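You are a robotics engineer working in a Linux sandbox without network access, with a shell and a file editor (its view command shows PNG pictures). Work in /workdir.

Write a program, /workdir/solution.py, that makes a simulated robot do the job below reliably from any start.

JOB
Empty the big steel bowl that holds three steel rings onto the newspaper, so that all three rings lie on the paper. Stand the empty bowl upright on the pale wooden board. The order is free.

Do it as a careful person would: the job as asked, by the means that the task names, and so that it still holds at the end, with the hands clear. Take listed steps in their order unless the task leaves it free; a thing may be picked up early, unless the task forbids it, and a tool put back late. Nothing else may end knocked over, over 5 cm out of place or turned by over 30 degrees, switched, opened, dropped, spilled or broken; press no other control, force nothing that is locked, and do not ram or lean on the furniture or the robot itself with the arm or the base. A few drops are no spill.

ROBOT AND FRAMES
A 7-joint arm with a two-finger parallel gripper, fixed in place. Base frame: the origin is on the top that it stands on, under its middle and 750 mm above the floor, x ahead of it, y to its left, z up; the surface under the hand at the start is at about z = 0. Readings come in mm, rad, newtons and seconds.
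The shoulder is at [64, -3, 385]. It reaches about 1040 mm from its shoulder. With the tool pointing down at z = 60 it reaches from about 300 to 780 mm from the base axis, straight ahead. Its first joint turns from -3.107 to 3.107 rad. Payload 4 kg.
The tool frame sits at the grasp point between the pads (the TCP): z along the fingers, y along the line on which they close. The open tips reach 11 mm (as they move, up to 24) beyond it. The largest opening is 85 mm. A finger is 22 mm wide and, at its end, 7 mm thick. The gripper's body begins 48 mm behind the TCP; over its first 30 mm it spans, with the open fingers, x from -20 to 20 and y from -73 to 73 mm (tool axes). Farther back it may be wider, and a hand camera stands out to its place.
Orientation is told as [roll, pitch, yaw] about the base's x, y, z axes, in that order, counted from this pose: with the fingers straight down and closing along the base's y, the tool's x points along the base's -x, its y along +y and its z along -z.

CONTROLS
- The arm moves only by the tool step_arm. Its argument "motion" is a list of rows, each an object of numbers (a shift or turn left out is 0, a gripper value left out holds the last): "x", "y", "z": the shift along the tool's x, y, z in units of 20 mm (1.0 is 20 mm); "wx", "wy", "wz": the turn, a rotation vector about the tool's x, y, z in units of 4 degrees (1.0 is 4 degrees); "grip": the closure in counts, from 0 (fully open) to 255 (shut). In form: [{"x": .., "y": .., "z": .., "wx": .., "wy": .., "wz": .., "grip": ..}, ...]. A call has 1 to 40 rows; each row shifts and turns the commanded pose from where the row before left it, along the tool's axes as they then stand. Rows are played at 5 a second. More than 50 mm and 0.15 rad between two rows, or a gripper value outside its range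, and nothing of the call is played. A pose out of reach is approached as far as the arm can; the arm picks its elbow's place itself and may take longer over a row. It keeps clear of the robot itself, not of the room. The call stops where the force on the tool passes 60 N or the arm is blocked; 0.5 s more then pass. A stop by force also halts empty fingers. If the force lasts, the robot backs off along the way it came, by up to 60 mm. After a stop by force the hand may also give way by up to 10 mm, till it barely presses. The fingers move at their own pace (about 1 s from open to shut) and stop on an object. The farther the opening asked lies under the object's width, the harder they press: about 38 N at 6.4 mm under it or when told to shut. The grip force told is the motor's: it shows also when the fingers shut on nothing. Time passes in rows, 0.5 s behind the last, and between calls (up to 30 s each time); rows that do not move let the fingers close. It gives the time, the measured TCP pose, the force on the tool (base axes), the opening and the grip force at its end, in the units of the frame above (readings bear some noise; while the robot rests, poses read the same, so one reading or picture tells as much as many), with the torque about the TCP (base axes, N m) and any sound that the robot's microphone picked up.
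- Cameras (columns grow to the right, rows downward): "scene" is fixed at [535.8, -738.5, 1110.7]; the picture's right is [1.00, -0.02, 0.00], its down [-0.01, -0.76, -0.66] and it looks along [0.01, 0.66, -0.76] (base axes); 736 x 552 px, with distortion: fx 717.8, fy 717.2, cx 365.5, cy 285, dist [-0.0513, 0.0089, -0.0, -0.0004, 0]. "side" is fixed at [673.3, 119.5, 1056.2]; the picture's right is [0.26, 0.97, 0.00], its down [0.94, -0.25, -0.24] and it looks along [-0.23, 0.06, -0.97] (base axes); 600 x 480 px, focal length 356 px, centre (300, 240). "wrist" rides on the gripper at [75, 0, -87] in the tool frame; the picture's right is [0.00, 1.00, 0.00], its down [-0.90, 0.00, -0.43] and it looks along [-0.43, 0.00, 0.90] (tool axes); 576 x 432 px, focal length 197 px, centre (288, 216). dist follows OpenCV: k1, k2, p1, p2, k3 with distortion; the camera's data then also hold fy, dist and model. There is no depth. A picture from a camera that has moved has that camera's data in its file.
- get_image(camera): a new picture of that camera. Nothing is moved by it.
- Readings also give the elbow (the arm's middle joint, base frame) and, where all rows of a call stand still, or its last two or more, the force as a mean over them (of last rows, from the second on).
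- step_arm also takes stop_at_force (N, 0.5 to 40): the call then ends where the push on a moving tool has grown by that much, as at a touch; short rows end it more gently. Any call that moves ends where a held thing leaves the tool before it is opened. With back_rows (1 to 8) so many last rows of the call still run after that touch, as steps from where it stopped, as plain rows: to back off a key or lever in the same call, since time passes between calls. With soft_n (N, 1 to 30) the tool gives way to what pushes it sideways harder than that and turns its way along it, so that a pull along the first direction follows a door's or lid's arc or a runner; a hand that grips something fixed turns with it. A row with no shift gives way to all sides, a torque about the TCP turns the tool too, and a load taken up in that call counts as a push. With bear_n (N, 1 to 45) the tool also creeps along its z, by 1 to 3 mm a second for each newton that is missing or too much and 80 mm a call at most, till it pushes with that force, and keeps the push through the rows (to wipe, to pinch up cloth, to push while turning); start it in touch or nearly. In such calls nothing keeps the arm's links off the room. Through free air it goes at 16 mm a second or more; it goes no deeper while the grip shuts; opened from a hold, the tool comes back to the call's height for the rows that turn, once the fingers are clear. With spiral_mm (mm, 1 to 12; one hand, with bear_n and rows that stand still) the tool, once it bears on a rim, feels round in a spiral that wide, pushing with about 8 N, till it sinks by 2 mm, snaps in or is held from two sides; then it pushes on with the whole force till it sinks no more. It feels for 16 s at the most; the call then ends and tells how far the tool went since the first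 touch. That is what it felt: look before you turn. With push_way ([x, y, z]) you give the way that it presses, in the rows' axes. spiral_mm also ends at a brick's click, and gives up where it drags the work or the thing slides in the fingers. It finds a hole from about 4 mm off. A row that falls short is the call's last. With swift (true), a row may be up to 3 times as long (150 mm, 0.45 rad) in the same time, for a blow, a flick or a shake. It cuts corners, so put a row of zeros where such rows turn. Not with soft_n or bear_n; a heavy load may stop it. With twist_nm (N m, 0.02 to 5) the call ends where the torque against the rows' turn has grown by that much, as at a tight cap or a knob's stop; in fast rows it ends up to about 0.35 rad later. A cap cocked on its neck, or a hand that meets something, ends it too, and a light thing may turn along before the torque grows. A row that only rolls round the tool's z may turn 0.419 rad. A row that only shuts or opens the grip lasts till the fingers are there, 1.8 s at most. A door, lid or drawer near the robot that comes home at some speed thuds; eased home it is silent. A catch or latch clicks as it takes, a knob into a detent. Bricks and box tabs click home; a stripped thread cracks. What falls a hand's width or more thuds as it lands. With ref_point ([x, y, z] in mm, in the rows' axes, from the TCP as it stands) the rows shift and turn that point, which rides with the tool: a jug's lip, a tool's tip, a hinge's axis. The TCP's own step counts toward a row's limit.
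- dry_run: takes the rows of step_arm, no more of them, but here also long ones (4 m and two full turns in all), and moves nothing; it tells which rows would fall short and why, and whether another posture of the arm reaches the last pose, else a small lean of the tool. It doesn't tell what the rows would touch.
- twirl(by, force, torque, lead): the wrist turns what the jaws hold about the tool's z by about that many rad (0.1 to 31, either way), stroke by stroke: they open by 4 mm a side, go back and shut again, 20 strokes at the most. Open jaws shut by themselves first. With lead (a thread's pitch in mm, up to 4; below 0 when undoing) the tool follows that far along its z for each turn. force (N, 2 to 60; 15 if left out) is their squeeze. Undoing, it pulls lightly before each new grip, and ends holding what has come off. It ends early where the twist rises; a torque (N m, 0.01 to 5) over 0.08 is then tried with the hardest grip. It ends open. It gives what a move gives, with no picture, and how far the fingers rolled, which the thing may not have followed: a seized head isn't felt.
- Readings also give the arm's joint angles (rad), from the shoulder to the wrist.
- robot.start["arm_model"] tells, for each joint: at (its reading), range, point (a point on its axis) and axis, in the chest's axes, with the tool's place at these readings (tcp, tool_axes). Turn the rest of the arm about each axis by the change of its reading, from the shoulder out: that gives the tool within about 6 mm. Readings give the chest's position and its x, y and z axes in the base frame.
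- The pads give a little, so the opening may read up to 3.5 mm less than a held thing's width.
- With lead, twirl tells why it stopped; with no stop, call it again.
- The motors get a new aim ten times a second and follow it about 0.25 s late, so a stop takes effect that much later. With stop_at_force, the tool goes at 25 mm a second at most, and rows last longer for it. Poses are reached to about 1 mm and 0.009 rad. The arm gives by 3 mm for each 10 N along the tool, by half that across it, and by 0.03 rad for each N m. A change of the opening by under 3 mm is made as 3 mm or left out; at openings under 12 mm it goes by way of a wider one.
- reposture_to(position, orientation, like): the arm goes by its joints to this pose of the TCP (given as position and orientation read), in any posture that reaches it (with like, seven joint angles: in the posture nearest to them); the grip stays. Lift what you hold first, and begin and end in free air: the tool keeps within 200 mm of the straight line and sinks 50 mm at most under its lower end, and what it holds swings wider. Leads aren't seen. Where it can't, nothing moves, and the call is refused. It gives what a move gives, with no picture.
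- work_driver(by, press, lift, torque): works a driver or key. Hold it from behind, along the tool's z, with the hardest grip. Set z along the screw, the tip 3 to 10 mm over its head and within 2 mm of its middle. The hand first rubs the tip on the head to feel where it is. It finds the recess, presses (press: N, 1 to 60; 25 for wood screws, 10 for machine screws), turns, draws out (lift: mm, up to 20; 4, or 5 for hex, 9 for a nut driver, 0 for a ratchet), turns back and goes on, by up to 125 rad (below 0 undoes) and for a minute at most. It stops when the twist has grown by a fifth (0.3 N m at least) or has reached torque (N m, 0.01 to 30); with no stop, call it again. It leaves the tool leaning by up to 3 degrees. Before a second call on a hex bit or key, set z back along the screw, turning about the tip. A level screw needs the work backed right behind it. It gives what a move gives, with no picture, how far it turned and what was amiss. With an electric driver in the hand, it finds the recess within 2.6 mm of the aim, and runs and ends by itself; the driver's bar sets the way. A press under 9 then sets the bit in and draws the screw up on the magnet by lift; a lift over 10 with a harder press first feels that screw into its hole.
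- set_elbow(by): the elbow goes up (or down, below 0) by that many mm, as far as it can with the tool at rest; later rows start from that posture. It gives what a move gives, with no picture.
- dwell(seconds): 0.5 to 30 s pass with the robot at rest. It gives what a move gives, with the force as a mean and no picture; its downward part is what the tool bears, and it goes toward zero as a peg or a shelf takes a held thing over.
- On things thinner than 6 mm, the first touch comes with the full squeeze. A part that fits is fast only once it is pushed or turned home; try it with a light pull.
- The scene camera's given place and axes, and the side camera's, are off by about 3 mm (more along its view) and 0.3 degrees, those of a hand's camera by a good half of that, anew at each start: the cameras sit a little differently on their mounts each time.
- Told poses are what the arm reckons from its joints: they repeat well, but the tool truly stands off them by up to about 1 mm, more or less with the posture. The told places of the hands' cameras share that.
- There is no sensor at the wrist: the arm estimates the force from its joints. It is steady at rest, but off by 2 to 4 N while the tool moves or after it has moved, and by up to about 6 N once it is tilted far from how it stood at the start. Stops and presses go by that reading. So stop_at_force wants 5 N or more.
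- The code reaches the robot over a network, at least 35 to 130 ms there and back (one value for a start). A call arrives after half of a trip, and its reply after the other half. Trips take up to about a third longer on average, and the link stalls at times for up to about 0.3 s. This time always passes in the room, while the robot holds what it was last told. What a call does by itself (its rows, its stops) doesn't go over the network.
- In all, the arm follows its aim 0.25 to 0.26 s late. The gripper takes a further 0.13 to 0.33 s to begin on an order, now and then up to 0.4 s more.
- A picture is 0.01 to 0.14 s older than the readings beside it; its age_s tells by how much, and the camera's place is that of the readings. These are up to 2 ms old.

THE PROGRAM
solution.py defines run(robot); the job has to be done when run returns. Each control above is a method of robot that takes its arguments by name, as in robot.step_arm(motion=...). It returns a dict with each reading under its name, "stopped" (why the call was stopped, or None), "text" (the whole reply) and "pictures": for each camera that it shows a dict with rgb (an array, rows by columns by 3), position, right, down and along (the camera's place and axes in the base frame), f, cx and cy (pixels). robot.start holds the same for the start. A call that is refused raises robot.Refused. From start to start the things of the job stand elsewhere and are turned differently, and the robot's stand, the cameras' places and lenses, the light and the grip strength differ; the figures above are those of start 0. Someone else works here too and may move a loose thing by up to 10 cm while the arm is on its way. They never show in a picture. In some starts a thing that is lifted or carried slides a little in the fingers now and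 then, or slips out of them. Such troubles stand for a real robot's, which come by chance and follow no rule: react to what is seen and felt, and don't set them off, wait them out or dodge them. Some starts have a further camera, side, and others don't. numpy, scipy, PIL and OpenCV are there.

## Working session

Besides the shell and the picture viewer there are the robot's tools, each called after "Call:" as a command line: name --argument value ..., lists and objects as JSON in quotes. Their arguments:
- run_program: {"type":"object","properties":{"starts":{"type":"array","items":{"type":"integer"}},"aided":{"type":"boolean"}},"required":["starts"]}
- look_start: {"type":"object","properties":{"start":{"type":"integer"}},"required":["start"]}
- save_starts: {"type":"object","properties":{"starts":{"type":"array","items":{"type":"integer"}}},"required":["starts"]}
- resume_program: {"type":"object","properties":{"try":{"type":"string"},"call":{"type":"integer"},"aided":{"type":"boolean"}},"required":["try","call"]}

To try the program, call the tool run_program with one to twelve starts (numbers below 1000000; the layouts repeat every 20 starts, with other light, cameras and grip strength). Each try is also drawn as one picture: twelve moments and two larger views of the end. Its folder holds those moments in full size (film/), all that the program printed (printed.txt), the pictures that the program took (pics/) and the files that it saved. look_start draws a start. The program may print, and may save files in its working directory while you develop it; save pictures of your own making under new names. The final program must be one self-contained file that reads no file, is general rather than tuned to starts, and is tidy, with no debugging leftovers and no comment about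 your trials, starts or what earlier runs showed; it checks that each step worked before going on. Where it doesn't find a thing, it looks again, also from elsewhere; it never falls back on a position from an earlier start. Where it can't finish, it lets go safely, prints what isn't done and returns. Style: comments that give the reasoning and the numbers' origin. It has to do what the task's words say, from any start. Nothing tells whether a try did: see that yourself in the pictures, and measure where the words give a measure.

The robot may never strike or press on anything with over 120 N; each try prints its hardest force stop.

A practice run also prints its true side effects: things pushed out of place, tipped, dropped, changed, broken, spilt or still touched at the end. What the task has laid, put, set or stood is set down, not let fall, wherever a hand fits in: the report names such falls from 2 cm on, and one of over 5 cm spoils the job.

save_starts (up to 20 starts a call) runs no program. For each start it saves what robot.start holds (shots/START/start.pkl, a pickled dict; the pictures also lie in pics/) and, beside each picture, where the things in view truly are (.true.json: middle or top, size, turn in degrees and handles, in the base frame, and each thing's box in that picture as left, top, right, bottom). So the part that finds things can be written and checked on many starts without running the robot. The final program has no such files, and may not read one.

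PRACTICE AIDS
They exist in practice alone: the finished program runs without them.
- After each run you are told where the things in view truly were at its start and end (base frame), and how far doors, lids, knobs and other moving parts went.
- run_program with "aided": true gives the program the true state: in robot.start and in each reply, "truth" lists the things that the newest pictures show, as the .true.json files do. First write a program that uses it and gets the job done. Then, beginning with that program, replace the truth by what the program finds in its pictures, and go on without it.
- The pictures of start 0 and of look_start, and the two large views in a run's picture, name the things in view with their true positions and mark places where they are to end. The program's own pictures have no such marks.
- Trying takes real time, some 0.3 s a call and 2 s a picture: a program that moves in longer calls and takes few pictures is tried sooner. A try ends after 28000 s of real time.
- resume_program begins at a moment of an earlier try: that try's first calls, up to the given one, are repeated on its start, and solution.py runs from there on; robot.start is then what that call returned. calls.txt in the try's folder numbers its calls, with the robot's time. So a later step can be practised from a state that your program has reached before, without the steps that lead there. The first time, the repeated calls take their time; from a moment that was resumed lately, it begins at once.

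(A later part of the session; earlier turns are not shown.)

View /tmp/m4.png

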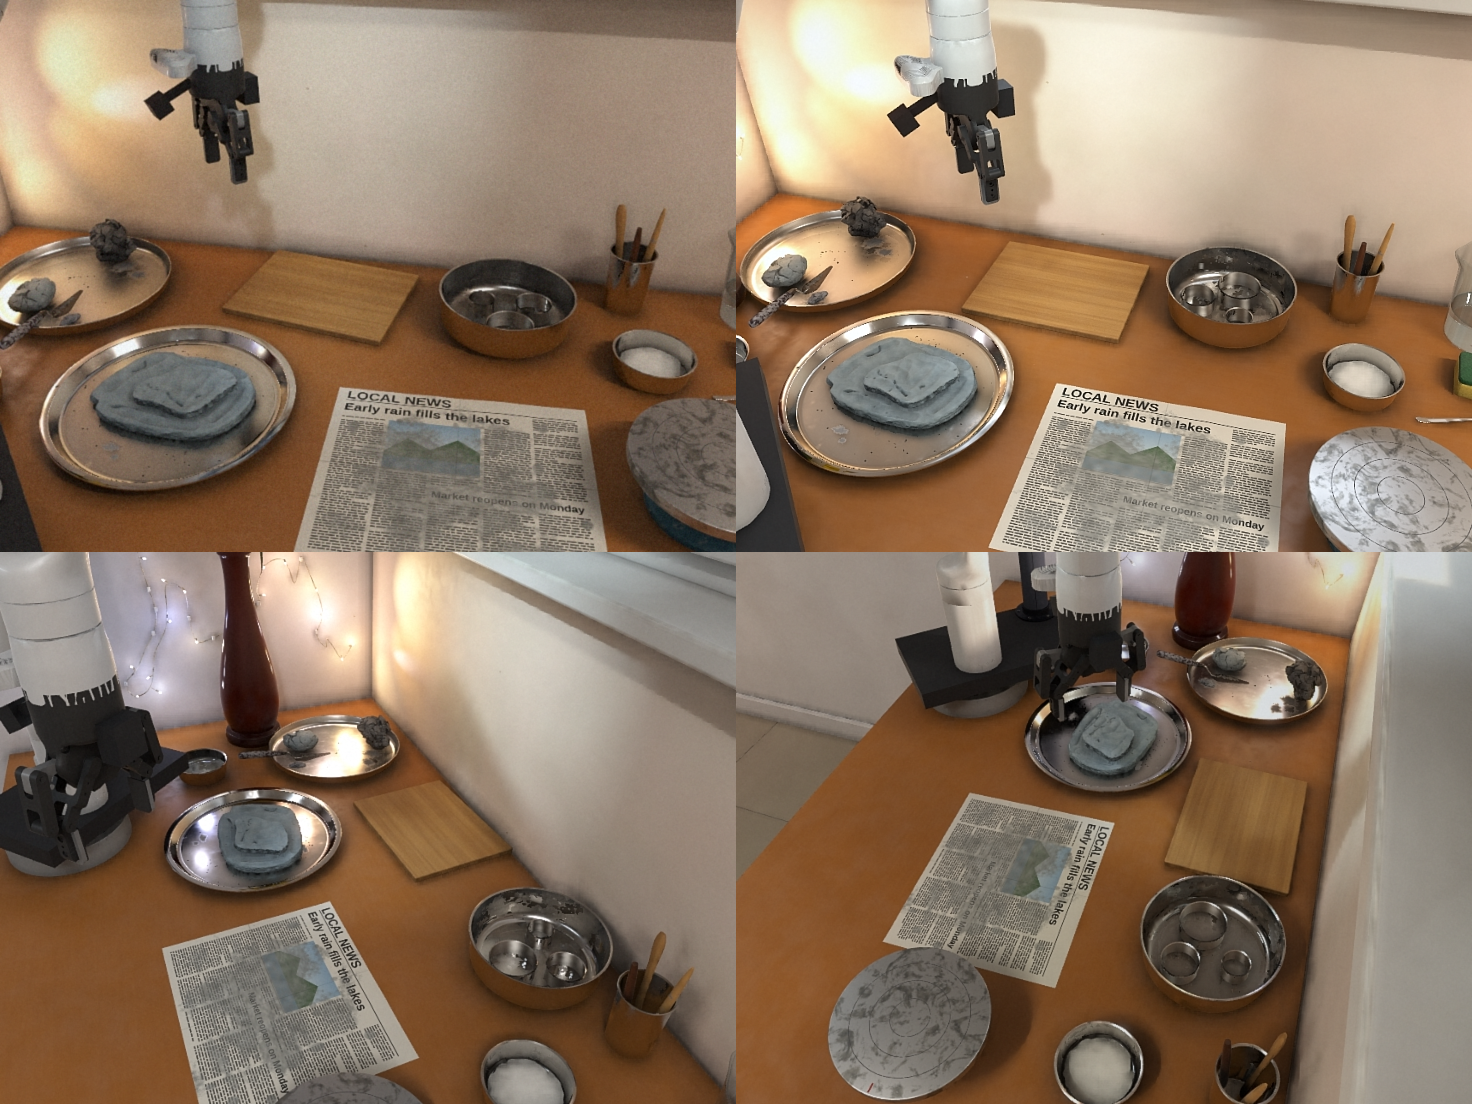

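View /tmp/m16.png

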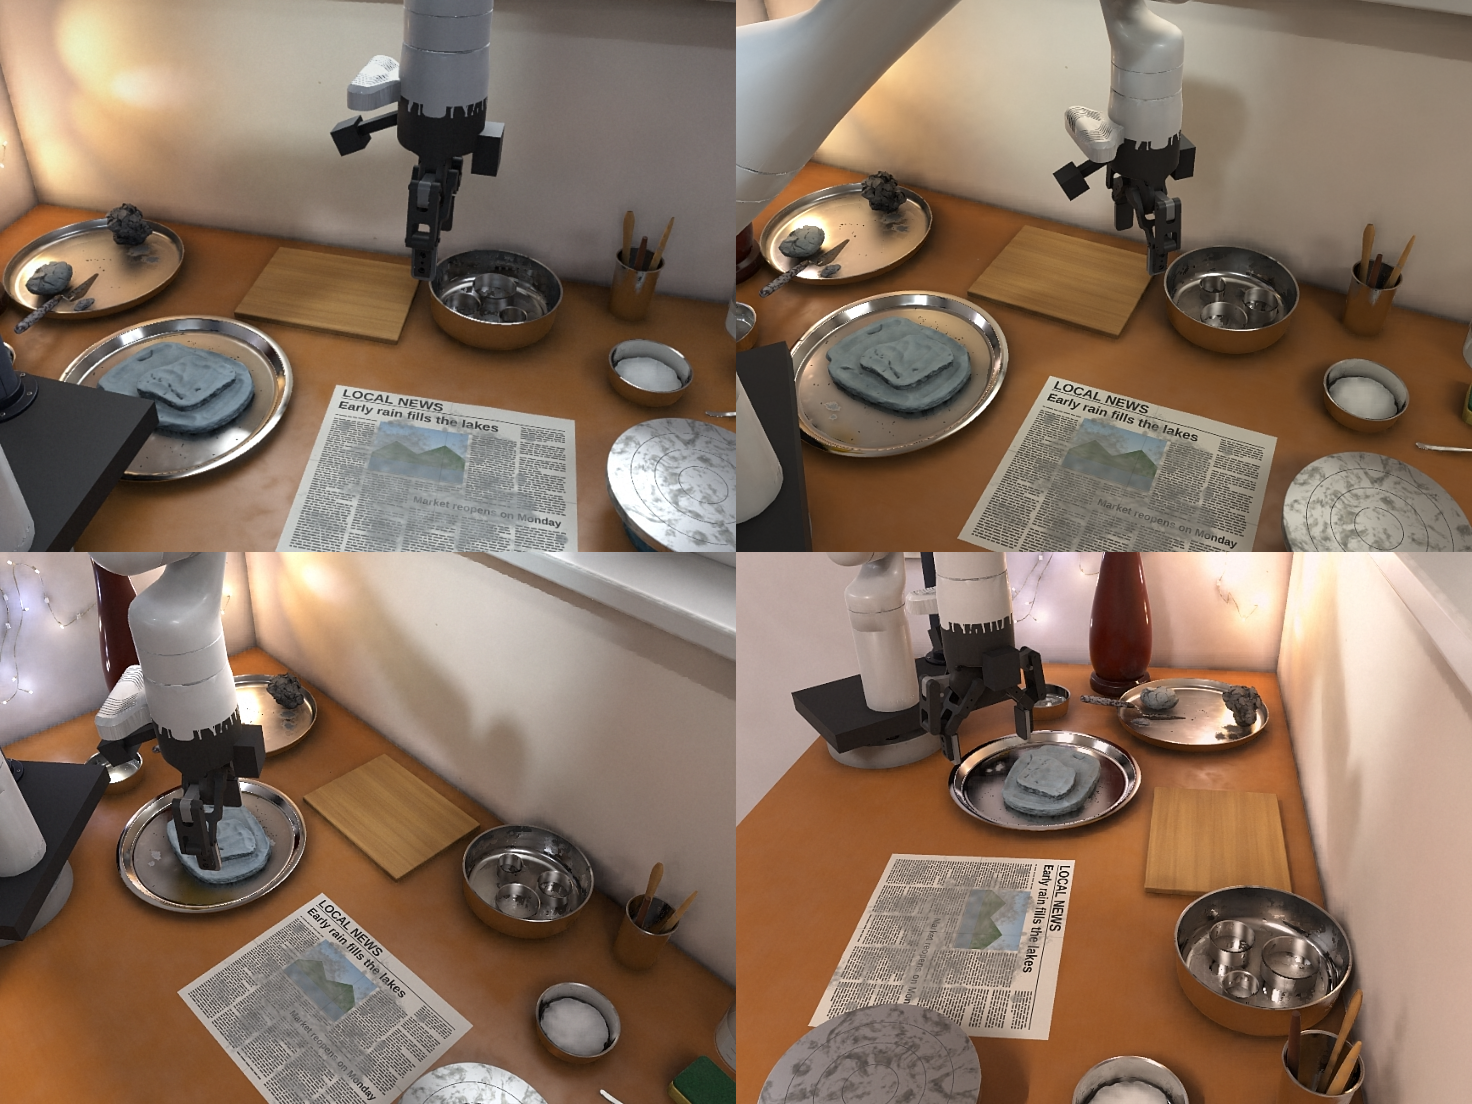

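View /tmp/m12.png

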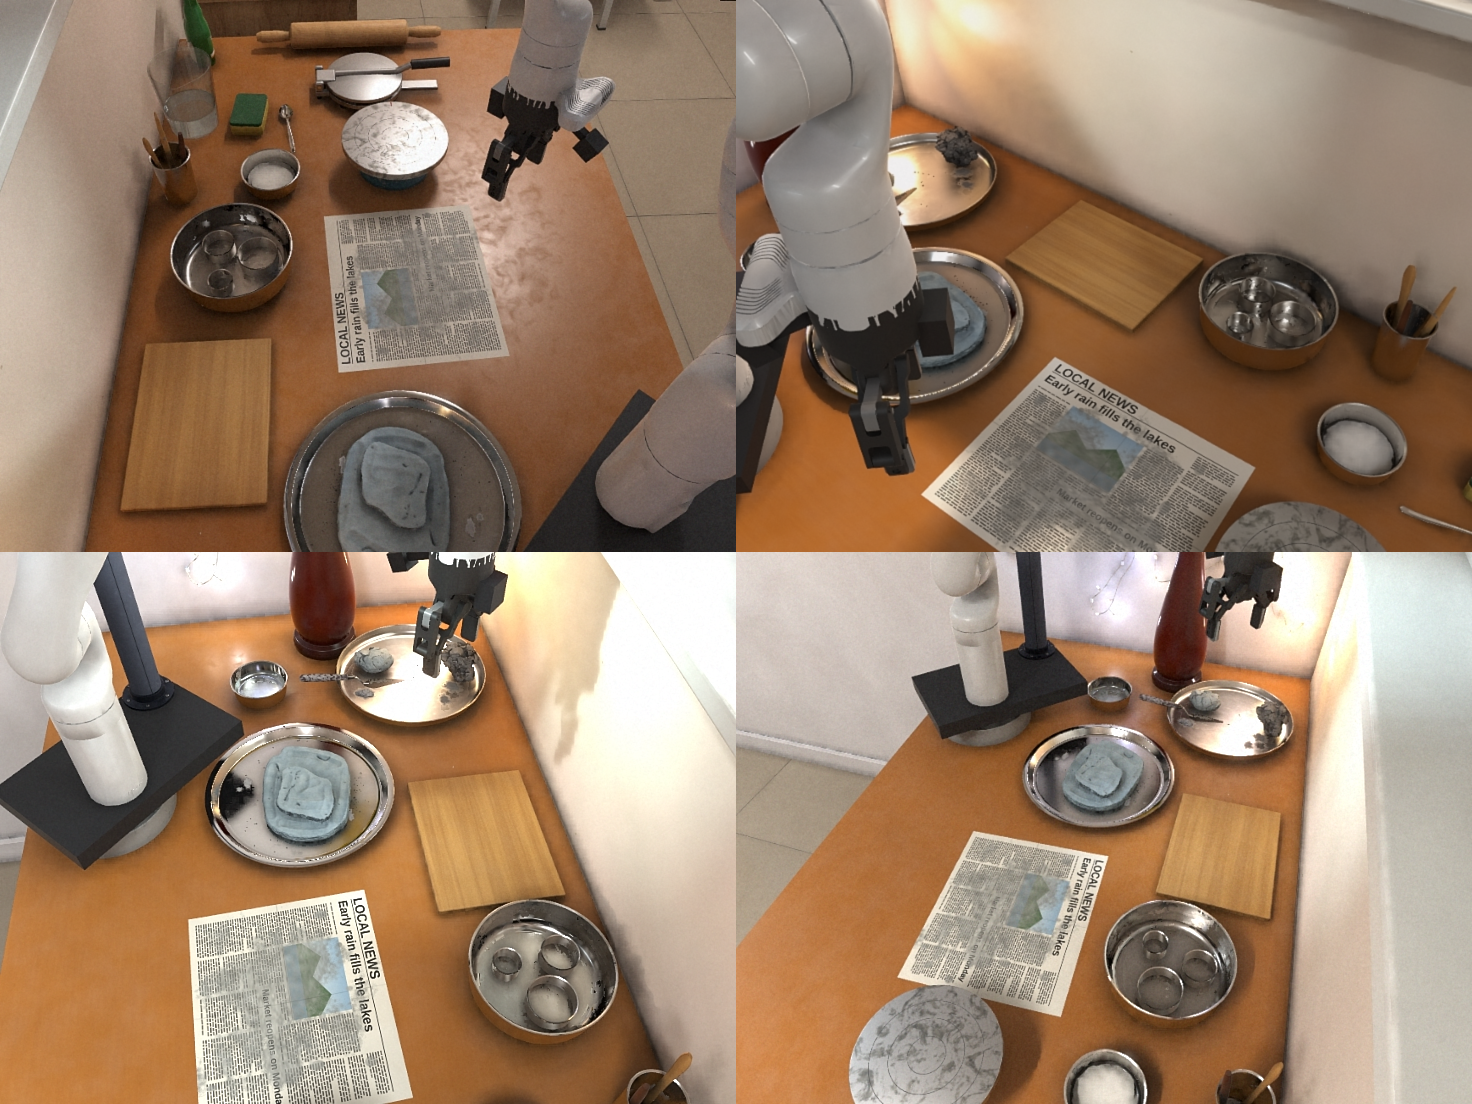

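```bash
cd /workdir; python3 - <<'E'
import pickle,numpy as np,cv2
for s in range(20):
    st=pickle.load(open(f'shots/{s}/start.pkl','rb'))
    p=st['position']; sd=st['pictures']['side']
    print(s,st['joint angles'],'az %.2f'%np.arctan2(p[1],p[0]),st['elbow'],'side',sd['position'],round(sd['f']), st['pictures']['wrist'].get('dist'))
st=pickle.load(open('shots/0/start.pkl','rb'))
a=st['pictures']['scene']['rgb'][:,:,::-1];b=st['pictures']['side']['rgb'][:,:,::-1]
b=cv2.copyMakeBorder(b,0,72,0,0,cv2.BORDER_CONSTANT)
cv2.imwrite('/tmp/a.png',np.hstack([a,b]))
st=pickle.load(open('shots/19/start.pkl','rb'))
a=st['pictures']['scene']['rgb'][:,:,::-1]
st=pickle.load(open('shots/1/start.pkl','rb'))
b=st['pictures']['scene']['rgb'][:,:,::-1]
cv2.imwrite('/tmp/b.png',np.hstack([cv2.resize(a[320:500,430:630],None,fx=3.5,fy=3.5,interpolation=cv2.INTER_CUBIC),cv2.resize(b[320:500,390:590],None,fx=3.5,fy=3.5,interpolation=cv2.INTER_CUBIC)]))
E
```

```text
0 [0.881, 0.576, -0.099, 1.4, 0.059, 1.169, 2.154] az 0.86 [210.1, 173.3, 737.9] side [ 673.3  119.5 1056.2] 356 None
1 [-0.108, 0.351, -0.744, 1.838, 0.271, 1.056, 2.4] az 0.40 [198.9, -22.1, 781.0] side [ 466.4  126.9 1032.6] 555 None
2 [0.183, 0.569, 0.84, 1.492, -0.433, 1.274, -2.436] az -0.29 [287.9, 35.2, 737.0] side [ 535.8  246.8 1056.3] 631 None
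3 [0.492, 0.604, -0.246, 1.566, 0.166, 0.993, 2.353] az 0.58 [272.1, 108.0, 731.9] side [ 391.5  -21.5 1016.7] 493 None
4 [0.463, 0.688, -0.262, 1.457, 0.195, 1.023, 2.368] az 0.56 [299.9, 113.0, 710.8] side [ 657.   191.1 1026.5] 555 None
5 [0.183, 0.489, -0.48, 1.728, 0.264, 0.988, 2.382] az 0.46 [252.9, 29.0, 758.0] side [ 411.3  185.2 1071.9] 550 None
6 [-0.372, 0.489, 0.38, 1.415, -0.185, 1.272, -2.375] az -0.54 [244.1, -78.0, 755.1] side [ 355.6  359.6 1028.8] 597 None
7 [-0.565, 0.677, -1.066, 1.686, 0.637, 1.169, 2.471] az 0.08 [274.0, -146.0, 716.0] side [ 235.   237.6 1009.8] 611 None
8 [-0.443, 0.49, 0.307, 1.421, -0.15, 1.253, -2.379] az -0.57 [237.9, -91.0, 755.2] side [ 709.3   10.4 1008.3] 475 None
9 [-0.002, 0.576, -0.672, 1.447, 0.367, 1.246, 2.433] az 0.36 [286.1, -7.1, 740.1] side [ 587.4 -232.  1336.4] 659 None
10 [0.241, 0.578, 0.857, 1.503, -0.447, 1.265, -2.471] az -0.25 [289.0, 48.1, 735.1] side [ 619.5  299.5 1022.7] 659 None
11 [0.101, 0.6, -0.564, 1.522, 0.342, 1.117, 2.403] az 0.40 [293.9, 18.1, 734.0] side [ 530.1  -84.2 1044.3] 639 None
12 [-0.154, 0.365, 0.469, 1.897, -0.202, 0.927, -2.423] az -0.44 [209.9, -29.0, 777.0] side [ 712.   162.3 1020.7] 442 None
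13 [-0.438, 0.239, 0.295, 1.88, -0.082, 1.033, -2.374] az -0.58 [149.0, -48.0, 793.0] side [ 622.7  101.8 1075.3] 408 None
14 [0.56, 0.51, -0.197, 1.422, 0.101, 1.218, 2.375] az 0.62 [236.0, 104.0, 752.9] side [ 693.8  273.1 1009. ] 518 None
15 [0.672, 0.508, -0.143, 1.403, 0.073, 1.236, 2.321] az 0.69 [223.0, 122.9, 752.9] side [ 493.2 -253.4 1012. ] 622 None
16 [0.487, 0.45, -0.274, 1.587, 0.131, 1.122, 2.349] az 0.60 [222.9, 79.9, 764.1] side [ 122.8  392.5 1034.1] 603 None
17 [-0.473, 0.798, -1.023, 1.581, 0.723, 1.182, 2.435] az 0.09 [321.2, -143.0, 682.0] side [ 166.7  285.2 1354.4] 659 None
18 [0.239, 0.414, 0.874, 1.676, -0.337, 1.211, -2.428] az -0.32 [231.1, 33.9, 767.9] side [ 687.7  109.4 1081.9] 415 None
19 [0.337, 0.665, 0.806, 1.653, -0.538, 1.056, -2.508] az -0.14 [311.1, 80.0, 713.1] side [ 602.6 -136.7 1059.7] 603 None
```

View /tmp/a.png

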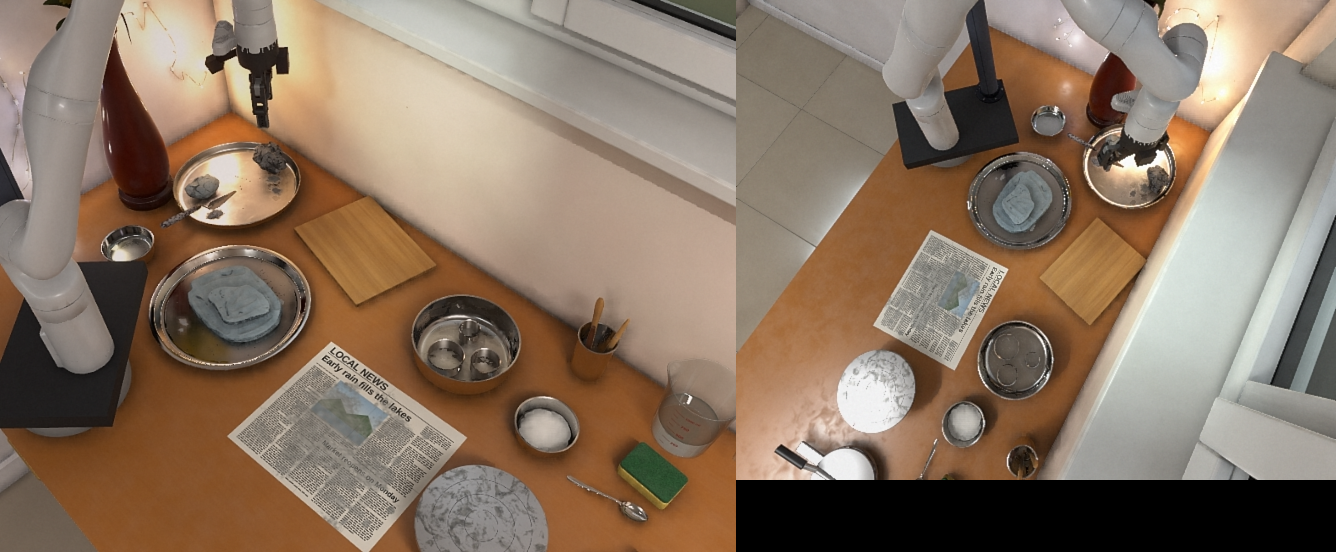

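View /tmp/b.png

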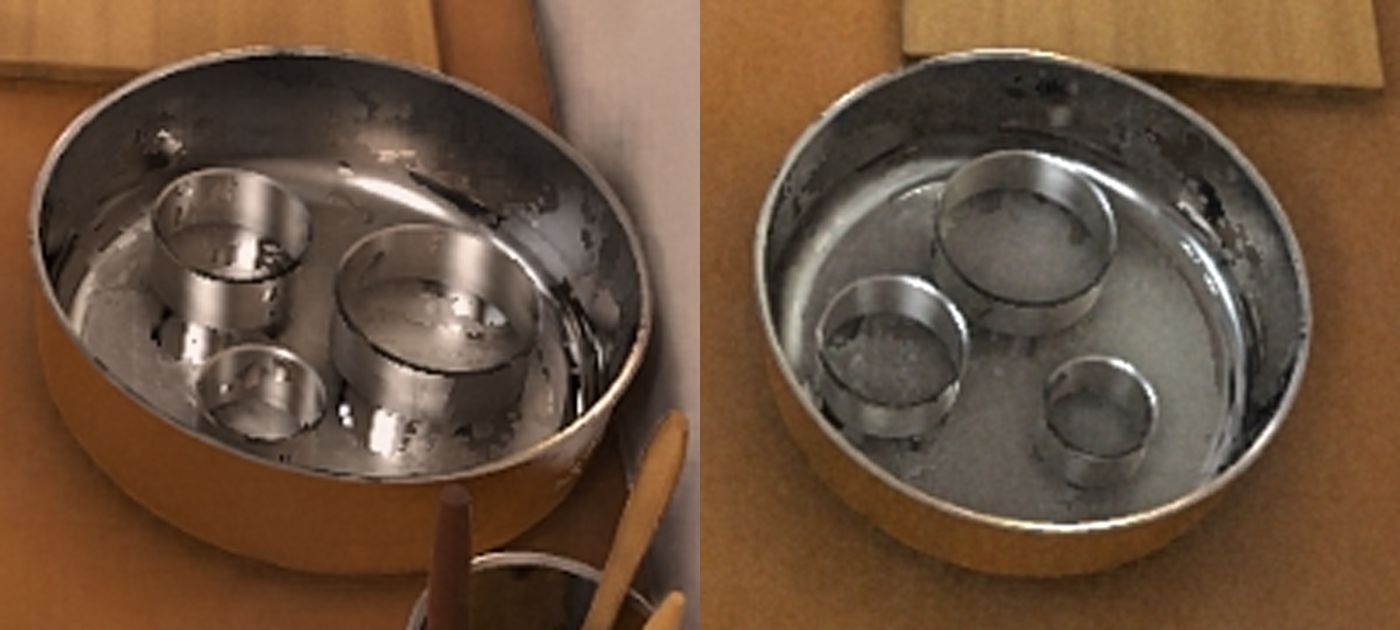

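```bash
cd /workdir; python3 - <<'E'
import pickle,numpy as np,cv2
st=pickle.load(open('shots/0/start.pkl','rb'))
def ray(c,u,v):
    K=np.array([[c['f'],0,c['cx']],[0,c.get('fy',c['f']),c['cy']],[0,0,1]])
    x,y=cv2.undistortPoints(np.array([[[u,v]]],float),K,np.array(c.get('dist',np.zeros(5)),float))[0,0]
    return x*c['right']+y*c['down']+c['along']
sc,sd=st['pictures']['scene'],st['pictures']['side']
n=np.array([1,1,0])/2**.5
def hit(c,u,v,z):
    r=ray(c,u,v);return c['position']+r*(z-c['position'][2])/r[2]
print('wall foot',hit(sc,236,114,0)@n,hit(sc,640,362,0)@n)
for z in range(350,560,25):
    print(z,[round(hit(sd,*p,z)@n) for p in [(536,52),(297,479)]],[round(hit(sc,*p,z)@n) for p in [(300,2),(735,185),(735,205)]])
E
mkdir -p dev; cat > dev/motion.py <<'E'
import numpy as np
from scipy.spatial.transform import Rotation as Rot
R0=np.diag([-1.,1.,-1.])
def Rof(rpy): return Rot.from_euler('xyz',rpy).as_matrix()@R0
class Arm:
    def __init__(s,robot):
        s.r=robot; s.take(robot.start); s.grip=0
    def take(s,o):
        s.o=o; s.p=np.array(o['position'],float); s.R=Rof(o['orientation']); s.q=np.array(o['joint angles']); return o
    def yaw(s):
        return s.o['orientation'][2]
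    def rows(s,p,dyaw,speed=40,p0=None):
        p=np.array(p,float)
        Rg=Rof([0,0,s.yaw()+dyaw])
        n=int(max(1,np.ceil(np.linalg.norm(p-s.p)/speed),np.ceil(abs(dyaw)/0.14)))
        rows=[];R=s.R;q=s.p
        for i in range(1,n+1):
            Rn=Rof([0,0,s.yaw()+dyaw*i/n]);qn=s.p+(p-s.p)*i/n
            d=R.T@(qn-q)/20;w=Rot.from_matrix(R.T@Rn).as_rotvec()/np.radians(4)
            rows.append(dict(x=d[0],y=d[1],z=d[2],wx=w[0],wy=w[1],wz=w[2]));R=Rn;q=qn
        return [{k:float(v) for k,v in r.items()} for r in rows]
    def go(s,p,yaw=None,speed=40,**kw):
        dy=0
        if yaw is not None:
            az0=np.arctan2(s.p[1],s.p[0]);az1=np.arctan2(p[1],p[0])
            w=lambda a:(a+np.pi)%(2*np.pi)-np.pi
            q0=w(s.yaw()-az0+np.pi); q0+=2*np.pi*round((s.q[6]-q0)/2/np.pi)
            q1=w(yaw-az1+np.pi)
            dy=q1-q0+az1-az0
        rows=s.rows(p,dy,speed)
        for i in range(0,len(rows),40):
            o=s.take(s.r.step_arm(motion=rows[i:i+40],**kw))
        s.log('go %s %s'%(np.round(p),yaw))
        return o
    def setgrip(s,g,n=1):
        o=s.take(s.r.step_arm(motion=[dict(grip=g)]+[{}]*(n-1)));s.log('grip %d'%g);return o
    def log(s,t):
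        o=s.o
        print(t,'| t',o['clock'],o['position'],o['orientation'],'F',o['contact_force'],'T',o['torque'],'op',o['opening'],o['grip_force'],'q',o['joint angles'],'STOP' if o['stopped'] else '',o['stopped'] or '', list(o.get('pictures',{})))
E
cat dev/motion.py > solution.py; cat >> solution.py <<'E'
import pickle
def run(robot):
    a=Arm(robot)
    def truth(o): return {t['name']:t for t in o['truth'] if 'top' not in t}
    T=truth(robot.start); print(list(T))
    b=np.array(T['big steel bowl']['centre']);n=np.array(T['newspaper sheet']['centre'])
    bd=[t for t in robot.start['truth'] if t['name']=='drying board'][0]; bd=np.array(bd.get('top',bd.get('centre')))
    az=np.arctan2(b[1],b[0]);u=np.array([np.cos(az),np.sin(az),0])
    g=b-95*u; yaw=az+np.pi/2
    k=0
    def shot(o=None):
        nonlocal k
        o=robot.get_image(camera='wrist'); 
        pickle.dump({x:o[x] for x in o},open(f'w{k}.pkl','wb'));k+=1
        return o
    o=a.go([g[0],g[1],200],yaw);print(o['text']); print(o.keys())
    o=shot();print(o['text'])
    a.go([g[0],g[1],110],yaw);shot()
    for c in (50,100,150,200,230,255,170): a.setgrip(c)
    shot()
    a.go([g[0],g[1],45],yaw,stop_at_force=10);shot()
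    a.setgrip(255,3);shot()
    a.go([g[0],g[1],85],yaw,speed=10);shot()
    o=a.take(robot.dwell(seconds=1));a.log('dwell');print(truth(shot())['big steel bowl'])
    robot.get_image(camera='scene')
    d=bd-b
    a.go([g[0]+d[0],g[1]+d[1],85],yaw,speed=20);print(truth(shot())['big steel bowl'])
    a.go([g[0]+d[0],g[1]+d[1],55],yaw,speed=5,stop_at_force=8);print(truth(shot())['big steel bowl'])
    a.setgrip(170,2)
    a.go([g[0]+d[0],g[1]+d[1],130],yaw);shot()
    a.setgrip(0)
    c=np.array([np.cos(yaw),np.sin(yaw),0])
    for z in (160,110):
        p=bd+50*c
        a.go([p[0],p[1],z],yaw);print(truth(shot()))
E
```

```text
wall foot 742.9987938672742 772.097099850824
350 [726, 683] [819, 904, 858]
375 [720, 678] [787, 869, 825]
400 [714, 674] [756, 835, 792]
425 [708, 670] [724, 800, 759]
450 [703, 665] [692, 766, 726]
475 [697, 661] [661, 732, 693]
500 [691, 657] [629, 697, 660]
525 [685, 652] [598, 663, 627]
550 [679, 648] [566, 628, 595]
```

Call:
run_program --starts '[0]' --aided true

```text
start 0: the program ran to its end; ended at 41 s after 33 calls; force stops 0; side effects: none; picture: runs/002_start0/film.png
truly, at the start (base frame, mm): small ring form middle [746.0, 91.0, 17.0], turned 109.0 degrees; newspaper sheet middle [509.0, -120.0, 0.0], its own corners [[300.0, -113.0, 0.0], [538.0, -328.0, 1.0], [718.0, -127.0, 0.0], [481.0, 87.0, 1.0]], 100% lying open; middle ring form middle [766.0, 15.0, 17.0], turned 109.0 degrees; big ring form middle [694.0, 31.0, 17.0], turned 109.0 degrees; big steel bowl middle [730.0, 49.0, 30.0], turned 109.0 degrees; drying board top [548.0, 331.0, 12.0], turned 121.0 degrees; rough clay lump middle [332.0, 600.0, 37.0]; clay scrap middle [218.0, 443.0, 7.0]; clay spatula middle [185.0, 449.0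, 24.0], turned 46.0 degrees; deep steel plate middle [259.0, 537.0, 12.0], turned -45.0 degrees; yellow flower bunch middle [62.0, 516.0, 355.0], turned -45.0 degrees; clay ball middle [181.0, 521.0, 21.0]; drying board middle [548.0, 331.0, 6.0], turned 121.0 degrees; tall vase middle [50.0, 528.0, 214.0], turned -45.0 degrees; small clay slab middle [300.0, 167.0, 24.0]; large clay slab middle [288.0, 181.0, 11.0]
truly, at the end (base frame, mm): small ring form middle [559.0, 377.0, 29.0], turned 112.0 degrees; newspaper sheet middle [509.0, -120.0, 0.0], its own corners [[300.0, -113.0, 0.0], [538.0, -328.0, 1.0], [718.0, -127.0, 0.0], [481.0, 87.0, 1.0]], 100% lying open; middle ring form middle [583.0, 303.0, 29.0], turned 112.0 degrees; big ring form middle [508.0, 315.0, 29.0], turned 111.0 degrees; big steel bowl middle [546.0, 335.0, 42.0], turned 112.0 degrees; drying board top [548.0, 331.0, 12.0], turned 121.0 degrees; drying board middle [548.0, 331.0, 6.0], turned 121.0 degrees; rough clay lump middle [332.0, 600.0, 37.0]; small clay slab middle [300.0, 167.0, 24.0]; large clay slab middle [288.0, 181.0, 11.0]; deep steel plate middle [259.0, 537.0, 12.0], turned -45.0 degrees; clay scrap middle [218.0, 443.0, 7.0]; wide steel plate middle [280.0, 174.0, 10.0], turned -45.0 degrees; clay spatula middle [185.0, 449.0, 24.0], turned 46.0 degrees; clay ball middle [181.0, 521.0, 21.0]
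truly, parts that move: wheel head turns from 0 (shut) to 360 (open) degrees: 0 at the start, 0 to 0 on the way, 0 at the end
rm', 'centre': [559.0, 377.0, 29.0], 'size': [42.0, 42.0, 25.0], 'yaw': 112.0, 'tilt': 0, 'foot_top_z': [16.0, 41.0]}, 'newspaper sheet': {'name': 'newspaper sheet', 'centre': [509.0, -120.0, 0.0], 'corners': [[718.0, -127.0, 0.0], [481.0, 87.0, 1.0], [300.0, -113.0, 0.0], [538.0, -328.0, 1.0]], 'top_z': 2.0, 'own_corners': [[300.0, -113.0, 0.0], [538.0, -328.0, 1.0], [718.0, -127.0, 0.0], [481.0, 87.0, 1.0]], 'lies_open': 1.0}, 'middle ring form': {'name': 'middle ring form', 'centre': [583.0, 303.0, 29.0], 'size': [56.0, 56.0, 25.0], 'yaw': 112.0, 'tilt': 0, 'foot_top_z': [16.0, 41.0]}, 'big ring form': {'name': 'big ring form', 'centre': [508.0, 315.0, 29.0], 'size': [70.0, 70.0, 25.0], 'yaw': 111.0, 'tilt': 0, 'foot_top_z': [16.0, 41.0]}, 'big steel bowl': {'name': 'big steel bowl', 'centre': [546.0, 335.0, 42.0], 'size': [198.0, 193.0, 60.0], 'yaw': 112.0, 'tilt': 0, 'foot_top_z': [12.0, 72.0]}, 'drying board': {'name': 'drying board', 'centre': [548.0, 331.0, 6.0], 'size': [260.0, 200.0, 12.0], 'yaw': 121.0, 'tilt': 0, 'foot_top_z': [0.0, 12.0]}, 'rough clay lump': {'name': 'rough clay lump', 'centre': [332.0, 600.0, 37.0], 'corners': [[357.0, 624.0, 45.0], [307.0, 617.0, 14.0], [302.0, 573.0, 55.0], [372.0, 588.0, 20.0]], 'top_z': 74.0}, 'small clay slab': {'name': 'small clay slab', 'centre': [300.0, 167.0, 24.0], 'corners': [[312.0, 213.0, 29.0], [237.0, 188.0, 27.0], [282.0, 119.0, 28.0], [358.0, 143.0, 25.0]], 'top_z': 32.0}, 'large clay slab': {'name': 'large clay slab', 'centre': [288.0, 181.0, 11.0], 'corners': [[290.0, 278.0, 8.0], [194.0, 227.0, 8.0], [297.0, 85.0, 12.0], [380.0, 140.0, 8.0]], 'top_z': 20.0}, 'deep steel plate': {'name':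 'deep steel plate', 'centre': [259.0, 537.0, 12.0], 'size': [293.0, 293.0, 24.0], 'yaw': -45.0, 'tilt': 0, 'foot_top_z': [0.0, 24.0]}, 'clay scrap': {'name': 'clay scrap', 'centre': [218.0, 443.0, 7.0], 'corners': [[233.0, 451.0, 7.0], [204.0, 443.0, 7.0], [206.0, 432.0, 7.0], [233.0, 445.0, 7.0]], 'top_z': 13.0}, 'wide steel plate': {'name': 'wide steel plate', 'centre': [280.0, 174.0, 10.0], 'size': [320.0, 320.0, 19.0], 'yaw': -45.0, 'tilt': 0, 'foot_top_z': [0.0, 19.0]}, 'clay spatula': {'name': 'clay spatula', 'centre': [185.0, 449.0, 24.0], 'size': [207.0, 27.0, 40.0], 'yaw': 46.0, 'tilt': 0, 'foot_top_z': [4.0, 45.0]}, 'clay ball': {'name': 'clay ball', 'centre': [181.0, 521.0, 21.0], 'corners': [[193.0, 551.0, 18.0], [145.0, 515.0, 18.0], [167.0, 489.0, 23.0], [219.0, 534.0, 23.0]], 'top_z': 41.0}}
```

```bash
cd /workdir; ls -R runs/002_start0 | head -70; cut -c1-330 runs/002_start0/printed.txt | head -80
```

```text
runs/002_start0:
calls.txt
film
film.png
pics
printed.txt
solution.py
w0.pkl
w1.pkl
w10.pkl
w11.pkl
w2.pkl
w3.pkl
w4.pkl
w5.pkl
w6.pkl
w7.pkl
w8.pkl
w9.pkl

runs/002_start0/film:
00_0s.png
01_7s.png
02_7s.png
03_13s.png
04_18s.png
05_23s.png
06_23s.png
07_27s.png
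08_33s.png
09_40s.png
10_40s.png
11_41s.png

runs/002_start0/pics:
000_scene.json
000_scene.png
000_side.json
000_side.png
000_wrist.json
000_wrist.png
003_wrist.json
003_wrist.png
005_wrist.json
005_wrist.png
015_wrist.json
015_wrist.png
017_wrist.json
017_wrist.png
020_wrist.json
020_wrist.png
022_wrist.json
022_wrist.png
024_wrist.json
024_wrist.png
025_scene.json
025_scene.png
027_wrist.json
027_wrist.png
030_wrist.json
030_wrist.png
033_wrist.json
033_wrist.png
037_wrist.json
037_wrist.png
039_wrist.json
039_wrist.png
['small ring form', 'newspaper sheet', 'middle ring form', 'big ring form', 'big steel bowl', 'rough clay lump', 'clay scrap', 'clay spatula', 'deep steel plate', 'yellow flower bunch', 'clay ball', 'drying board', 'tall vase', 'small clay slab', 'large clay slab']
go [635.  43. 200.] 1.6378190773200234 | t 7.4 [635.2, 42.0, 200.4] [-0.004, 0.002, 1.637] F [-1.8, 1.7, -1.0] T [-0.04, -0.1, -0.03] op 85.1 0.1 q [0.536, 0.983, 0.976, 1.323, -0.813, 1.246, -1.031]   []
clock: 7.4
position: [635.2, 42.0, 200.4]
orientation: [-0.004, 0.002, 1.637]
contact_force: [-1.8, 1.7, -1.0]
torque: [-0.04, -0.1, -0.03]
opening: 85.1
grip_force: 0.1
joint angles: [0.536, 0.983, 0.976, 1.323, -0.813, 1.246, -1.031]
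elbow: [367.9, 173.0, 613.9]
joints allow a turn about the tool's z of: [2.094, -5.236]
chest position: [-0.1, 0.0, 384.8]
chest axes: [[1.0, 0.0, 0.0], [0.0, 1.0, 0.0], [0.0, 0.0, 1.0]]
dict_keys(['stopped', 'text', 'clock', 'position', 'orientation', 'contact_force', 'torque', 'opening', 'grip_force', 'joint angles', 'elbow', "joints allow a turn about the tool's z of", 'chest position', 'chest axes', 'truth', 'pictures'])
taken
go [635.  43. 110.] 1.6378190773200234 | t 8.7 [634.0, 43.2, 110.1] [0.007, -0.002, 1.637] F [-0.3, 0.7, 0.4] T [-0.19, -0.1, -0.06] op 85.1 0.0 q [0.513, 1.112, 0.904, 1.368, -0.909, 1.107, -0.976]   []
grip 50 | t 10.1 [633.7, 43.6, 109.9] [0.005, -0.002, 1.639] F [0.1, 1.0, 0.5] T [-0.15, -0.06, -0.02] op 68.4 0.1 q [0.515, 1.11, 0.904, 1.37, -0.909, 1.105, -0.974]   []
grip 100 | t 11.3 [633.7, 43.6, 109.9] [0.005, -0.002, 1.639] F [0.0, 0.8, 0.7] T [-0.12, -0.06, -0.03] op 52.4 0.1 q [0.515, 1.11, 0.904, 1.37, -0.909, 1.105, -0.974]   []
grip 150 | t 12.7 [633.7, 43.6, 109.9] [0.005, -0.002, 1.639] F [-0.1, 1.0, 0.5] T [-0.16, -0.07, -0.03] op 35.3 0.2 q [0.515, 1.11, 0.904, 1.37, -0.909, 1.105, -0.974]   []
grip 200 | t 13.9 [633.7, 43.6, 109.9] [0.005, -0.002, 1.639] F [-0.1, 1.0, 0.7] T [-0.15, -0.07, -0.04] op 18.2 0.1 q [0.515, 1.11, 0.904, 1.37, -0.909, 1.105, -0.974]   []
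grip 230 | t 15.2 [633.7, 43.6, 109.9] [0.005, -0.002, 1.639] F [-0.1, 1.0, 0.7] T [-0.17, -0.06, -0.04] op 8.4 0.2 q [0.515, 1.11, 0.904, 1.37, -0.909, 1.105, -0.974]   []
grip 255 | t 16.4 [633.7, 43.6, 109.9] [0.005, -0.002, 1.639] F [0.0, 1.1, 0.8] T [-0.18, -0.06, -0.03] op 0.0 30.3 q [0.515, 1.11, 0.904, 1.37, -0.909, 1.105, -0.974]   []
grip 170 | t 17.8 [633.7, 43.6, 109.9] [0.005, -0.002, 1.639] F [0.0, 1.0, 0.9] T [-0.16, -0.06, -0.04] op 28.1 0.1 q [0.515, 1.11, 0.904, 1.37, -0.909, 1.105, -0.974]   []
go [635.  43.  45.] 1.6378190773200234 | t 21.1 [636.1, 42.5, 46.9] [-0.004, 0.0, 1.639] F [-0.5, 2.1, 5.9] T [-0.19, -0.02, 0.23] op 28.1 0.0 q [0.487, 1.203, 0.834, 1.374, -0.972, 0.993, -0.941]   []
grip 255 | t 23.1 [637.7, 40.7, 49.0] [-0.037, 0.0, 1.63] F [-0.3, -1.1, 6.5] T [-0.01, -0.75, -0.16] op 6.1 36.5 q [0.49, 1.187, 0.829, 1.412, -0.997, 0.949, -0.915]   []
go [635.  43.  85.] 1.6378190773200234 | t 24.6 [633.8, 45.0, 81.3] [0.042, 0.002, 1.641] F [0.6, 1.8, -1.9] T [0.06, 0.35, -0.18] op 5.3 35.9 q [0.497, 1.173, 0.885, 1.323, -0.915, 1.115, -0.995]   []
dwell | t 26.4 [634.1, 44.7, 81.7] [0.042, 0.002, 1.641] F [0.2, 1.3, -2.1] T [0.08, 0.23, -0.18] op 5.3 35.8 q [0.497, 1.173, 0.887, 1.323, -0.915, 1.115, -0.995]   []
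{'name': 'big steel bowl', 'centre': [726.0, 55.0, 53.0], 'size': [198.0, 193.0, 60.0], 'yaw': 111.0, 'tilt': 8, 'foot_top_z': [7.0, 99.0]}
go [453. 325.  85.] 1.6378190773200234 | t 30.7 [452.4, 323.7, 83.7] [-0.004, 0.0, 1.647] F [-1.7, 1.1, -1.2] T [0.15, 0.03, -0.13] op 5.3 36.3 q [1.189, 1.056, 0.867, 1.662, -0.986, 0.916, -1.415]   []
{'name': 'big steel bowl', 'centre': [545.0, 335.0, 59.0], 'size': [198.0, 193.0, 60.0], 'yaw': 112.0, 'tilt': 5, 'foot_top_z': [18.0, 100.0]}
go [453. 325.  55.] 1.6378190773200234 | t 32.7 [453.8, 324.8, 65.9] [-0.028, -0.007, 1.639] F [0.1, 1.7, 2.3] T [-0.12, -0.42, -0.03] op 5.3 36.4 q [1.19, 1.084, 0.852, 1.681, -1.042, 0.862, -1.386] STOP stopped in row 6: the force on the tool changed by as much as was asked; the commanded pose now lies on the row's line, as fa
{'name': 'big steel bowl', 'centre': [547.0, 335.0, 46.0], 'size': [198.0, 193.0, 60.0], 'yaw': 111.0, 'tilt': 3, 'foot_top_z': [9.0, 82.0]}
grip 170 | t 34.5 [453.0, 323.8, 64.8] [0.0, -0.002, 1.634] F [-0.4, 2.1, 0.8] T [-0.2, 0.22, 0.0] op 28.1 0.1 q [1.178, 1.093, 0.852, 1.656, -1.025, 0.899, -1.407]   []
go [453. 325. 130.] 1.6378190773200234 | t 35.5 [452.8, 325.2, 131.0] [-0.002, -0.004, 1.634] F [-1.7, 1.9, -1.3] T [-0.11, -0.14, 0.0] op 28.1 0.0 q [1.213, 0.981, 0.923, 1.646, -0.911, 0.997, -1.478]   []
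grip 0 | t 37.4 [452.9, 325.1, 130.4] [0.0, -0.002, 1.634] F [-1.4, 2.0, -1.0] T [-0.14, -0.07, -0.01] op 84.7 0.0 q [1.213, 0.983, 0.923, 1.644, -0.911, 0.998, -1.478]   []
go [545. 381. 160.] 1.6378190773200234 | t 39.7 [523.6, 364.1, 157.0] [0.002, 0.008, 1.632] F [-0.3, 1.2, 0.7] T [0.19, 0.0, -0.1] op 84.7 0.1 q [1.103, 1.068, 0.946, 1.286, -0.855, 1.208, -1.63] STOP stopped in row 3: the arm was blocked (hand on something outside); the commanded pose is now the measured one []
{'small ring form': {'name': 'small ring form', 'centre': [559.0, 377.0, 29.0], 'size': [42.0, 42.0, 25.0], 'yaw': 112.0, 'tilt': 0, 'foot_top_z': [16.0, 41.0]}, 'newspaper sheet': {'name': 'newspaper sheet', 'centre': [509.0, -120.0, 0.0], 'corners': [[718.0, -127.0, 0.0], [481.0, 87.0, 1.0], [300.0, -113.0, 0.0], [538.0, -328.
go [545. 381. 110.] 1.6378190773200234 | t 41.0 [544.4, 380.5, 109.5] [0.004, 0.002, 1.64] F [-0.4, 1.0, 2.0] T [-0.01, 0.22, -0.2] op 84.7 0.1 q [1.049, 1.171, 0.897, 1.182, -0.892, 1.18, -1.653]   []
{'small ring form': {'name': 'small ring form', 'centre': [559.0, 377.0, 29.0], 'size': [42.0, 42.0, 25.0], 'yaw': 112.0, 'tilt': 0, 'foot_top_z': [16.0, 41.0]}, 'newspaper sheet': {'name': 'newspaper sheet', 'centre': [509.0, -120.0, 0.0], 'corners': [[718.0, -127.0, 0.0], [481.0, 87.0, 1.0], [300.0, -113.0, 0.0], [538.0, -328.
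```

View /workdir/runs/002_start0/film.png

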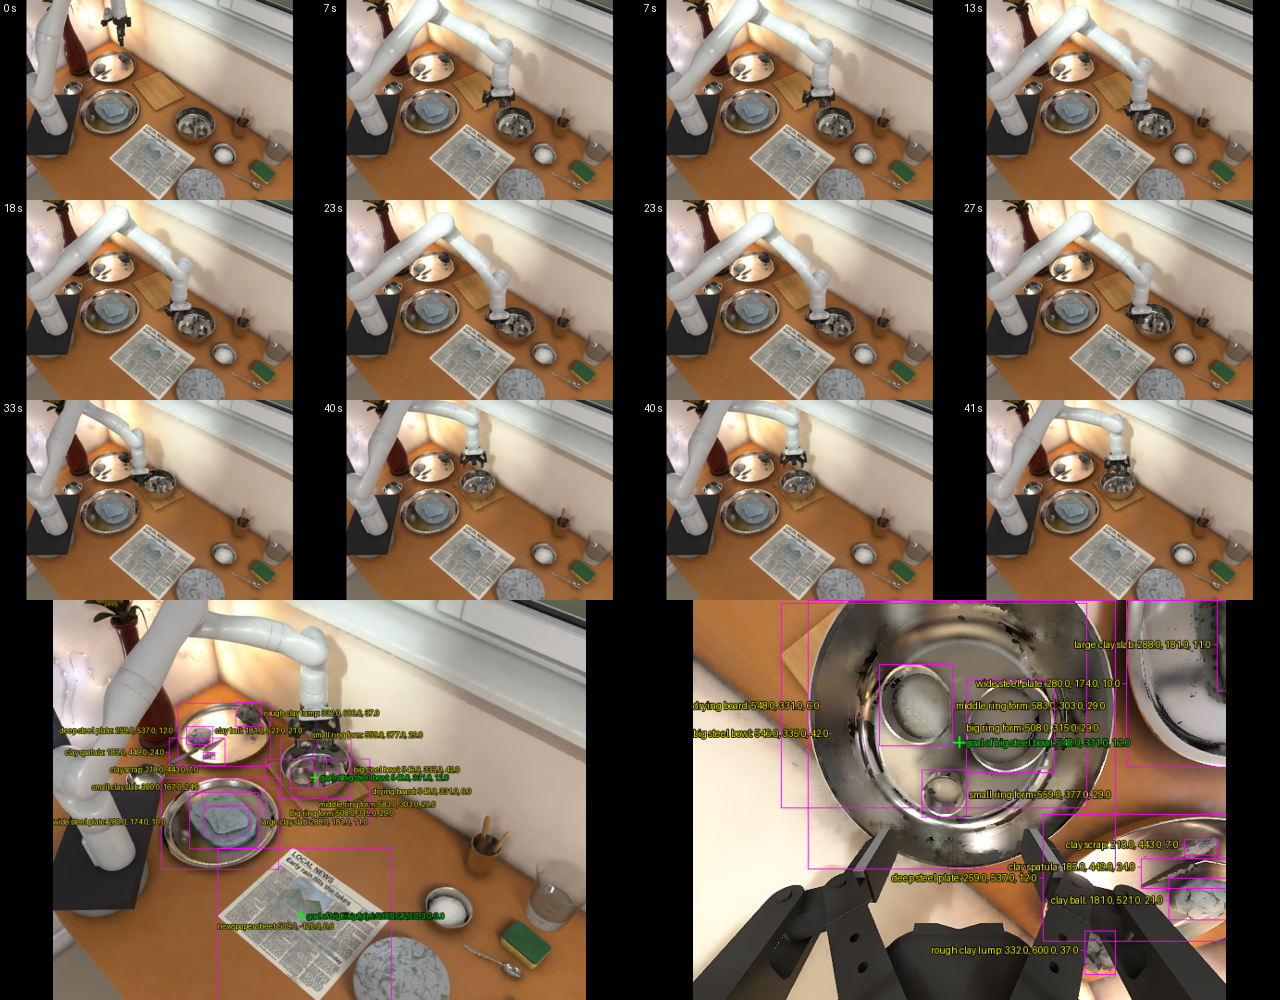

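```bash
cd /workdir; cat > dev/geo.py <<'E'
import numpy as np,cv2,pickle
def proj(c,P):
    P=np.asarray(P,float)-c['position']
    z=P@c['along'];x=P@c['right']/z;y=P@c['down']/z
    d=c.get('dist')
    if d is not None:
        k1,k2,p1,p2,k3=d;r2=x*x+y*y;s=1+k1*r2+k2*r2**2+k3*r2**3
        x,y=x*s+2*p1*x*y+p2*(r2+2*x*x),y*s+p1*(r2+2*y*y)+2*p2*x*y
    return np.stack([c['cx']+c['f']*x,c['cy']+c.get('fy',c['f'])*y],-1),z
def start(s): return pickle.load(open(f'/workdir/shots/{s}/start.pkl','rb'))
E
python3 - <<'E'
import sys;sys.path.insert(0,'/workdir/dev')
from geo import *
n=np.array([1,1,0])/2**.5;t=np.array([1,-1,0])/2**.5
ims=[]
for s,cam in ((0,'scene'),(2,'scene'),(6,'scene'),(19,'scene')):
    c=start(s)['pictures'][cam];im=c['rgb'][:,:,::-1].copy()
    for (nn,z,col) in ((760,0,(255,0,0)),(680,500,(0,0,255)),(680,470,(0,255,0)),(760,470,(255,0,255))):
        P=np.array([n*nn+t*a+[0,0,z] for a in np.arange(-400,900,25)])
        uv,zz=proj(c,P)
        for p,q in zip(uv,zz):
            if q>100 and abs(p).max()<900: cv2.circle(im,tuple(int(round(v)) for v in p),1,col,-1)
    ims.append(im)
cv2.imwrite('/tmp/a.png',np.vstack([np.hstack(ims[:2]),np.hstack(ims[2:])]))
ims=[pickle.load(open(f'/workdir/runs/002_start0/w{k}.pkl','rb'))['pictures']['wrist']['rgb'][:,:,::-1] for k in (0,1,3,5,9,10)]
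cv2.imwrite('/tmp/b.png',np.vstack([np.hstack(ims[:3]),np.hstack(ims[3:])]))
E
```

```text
(no output)
```

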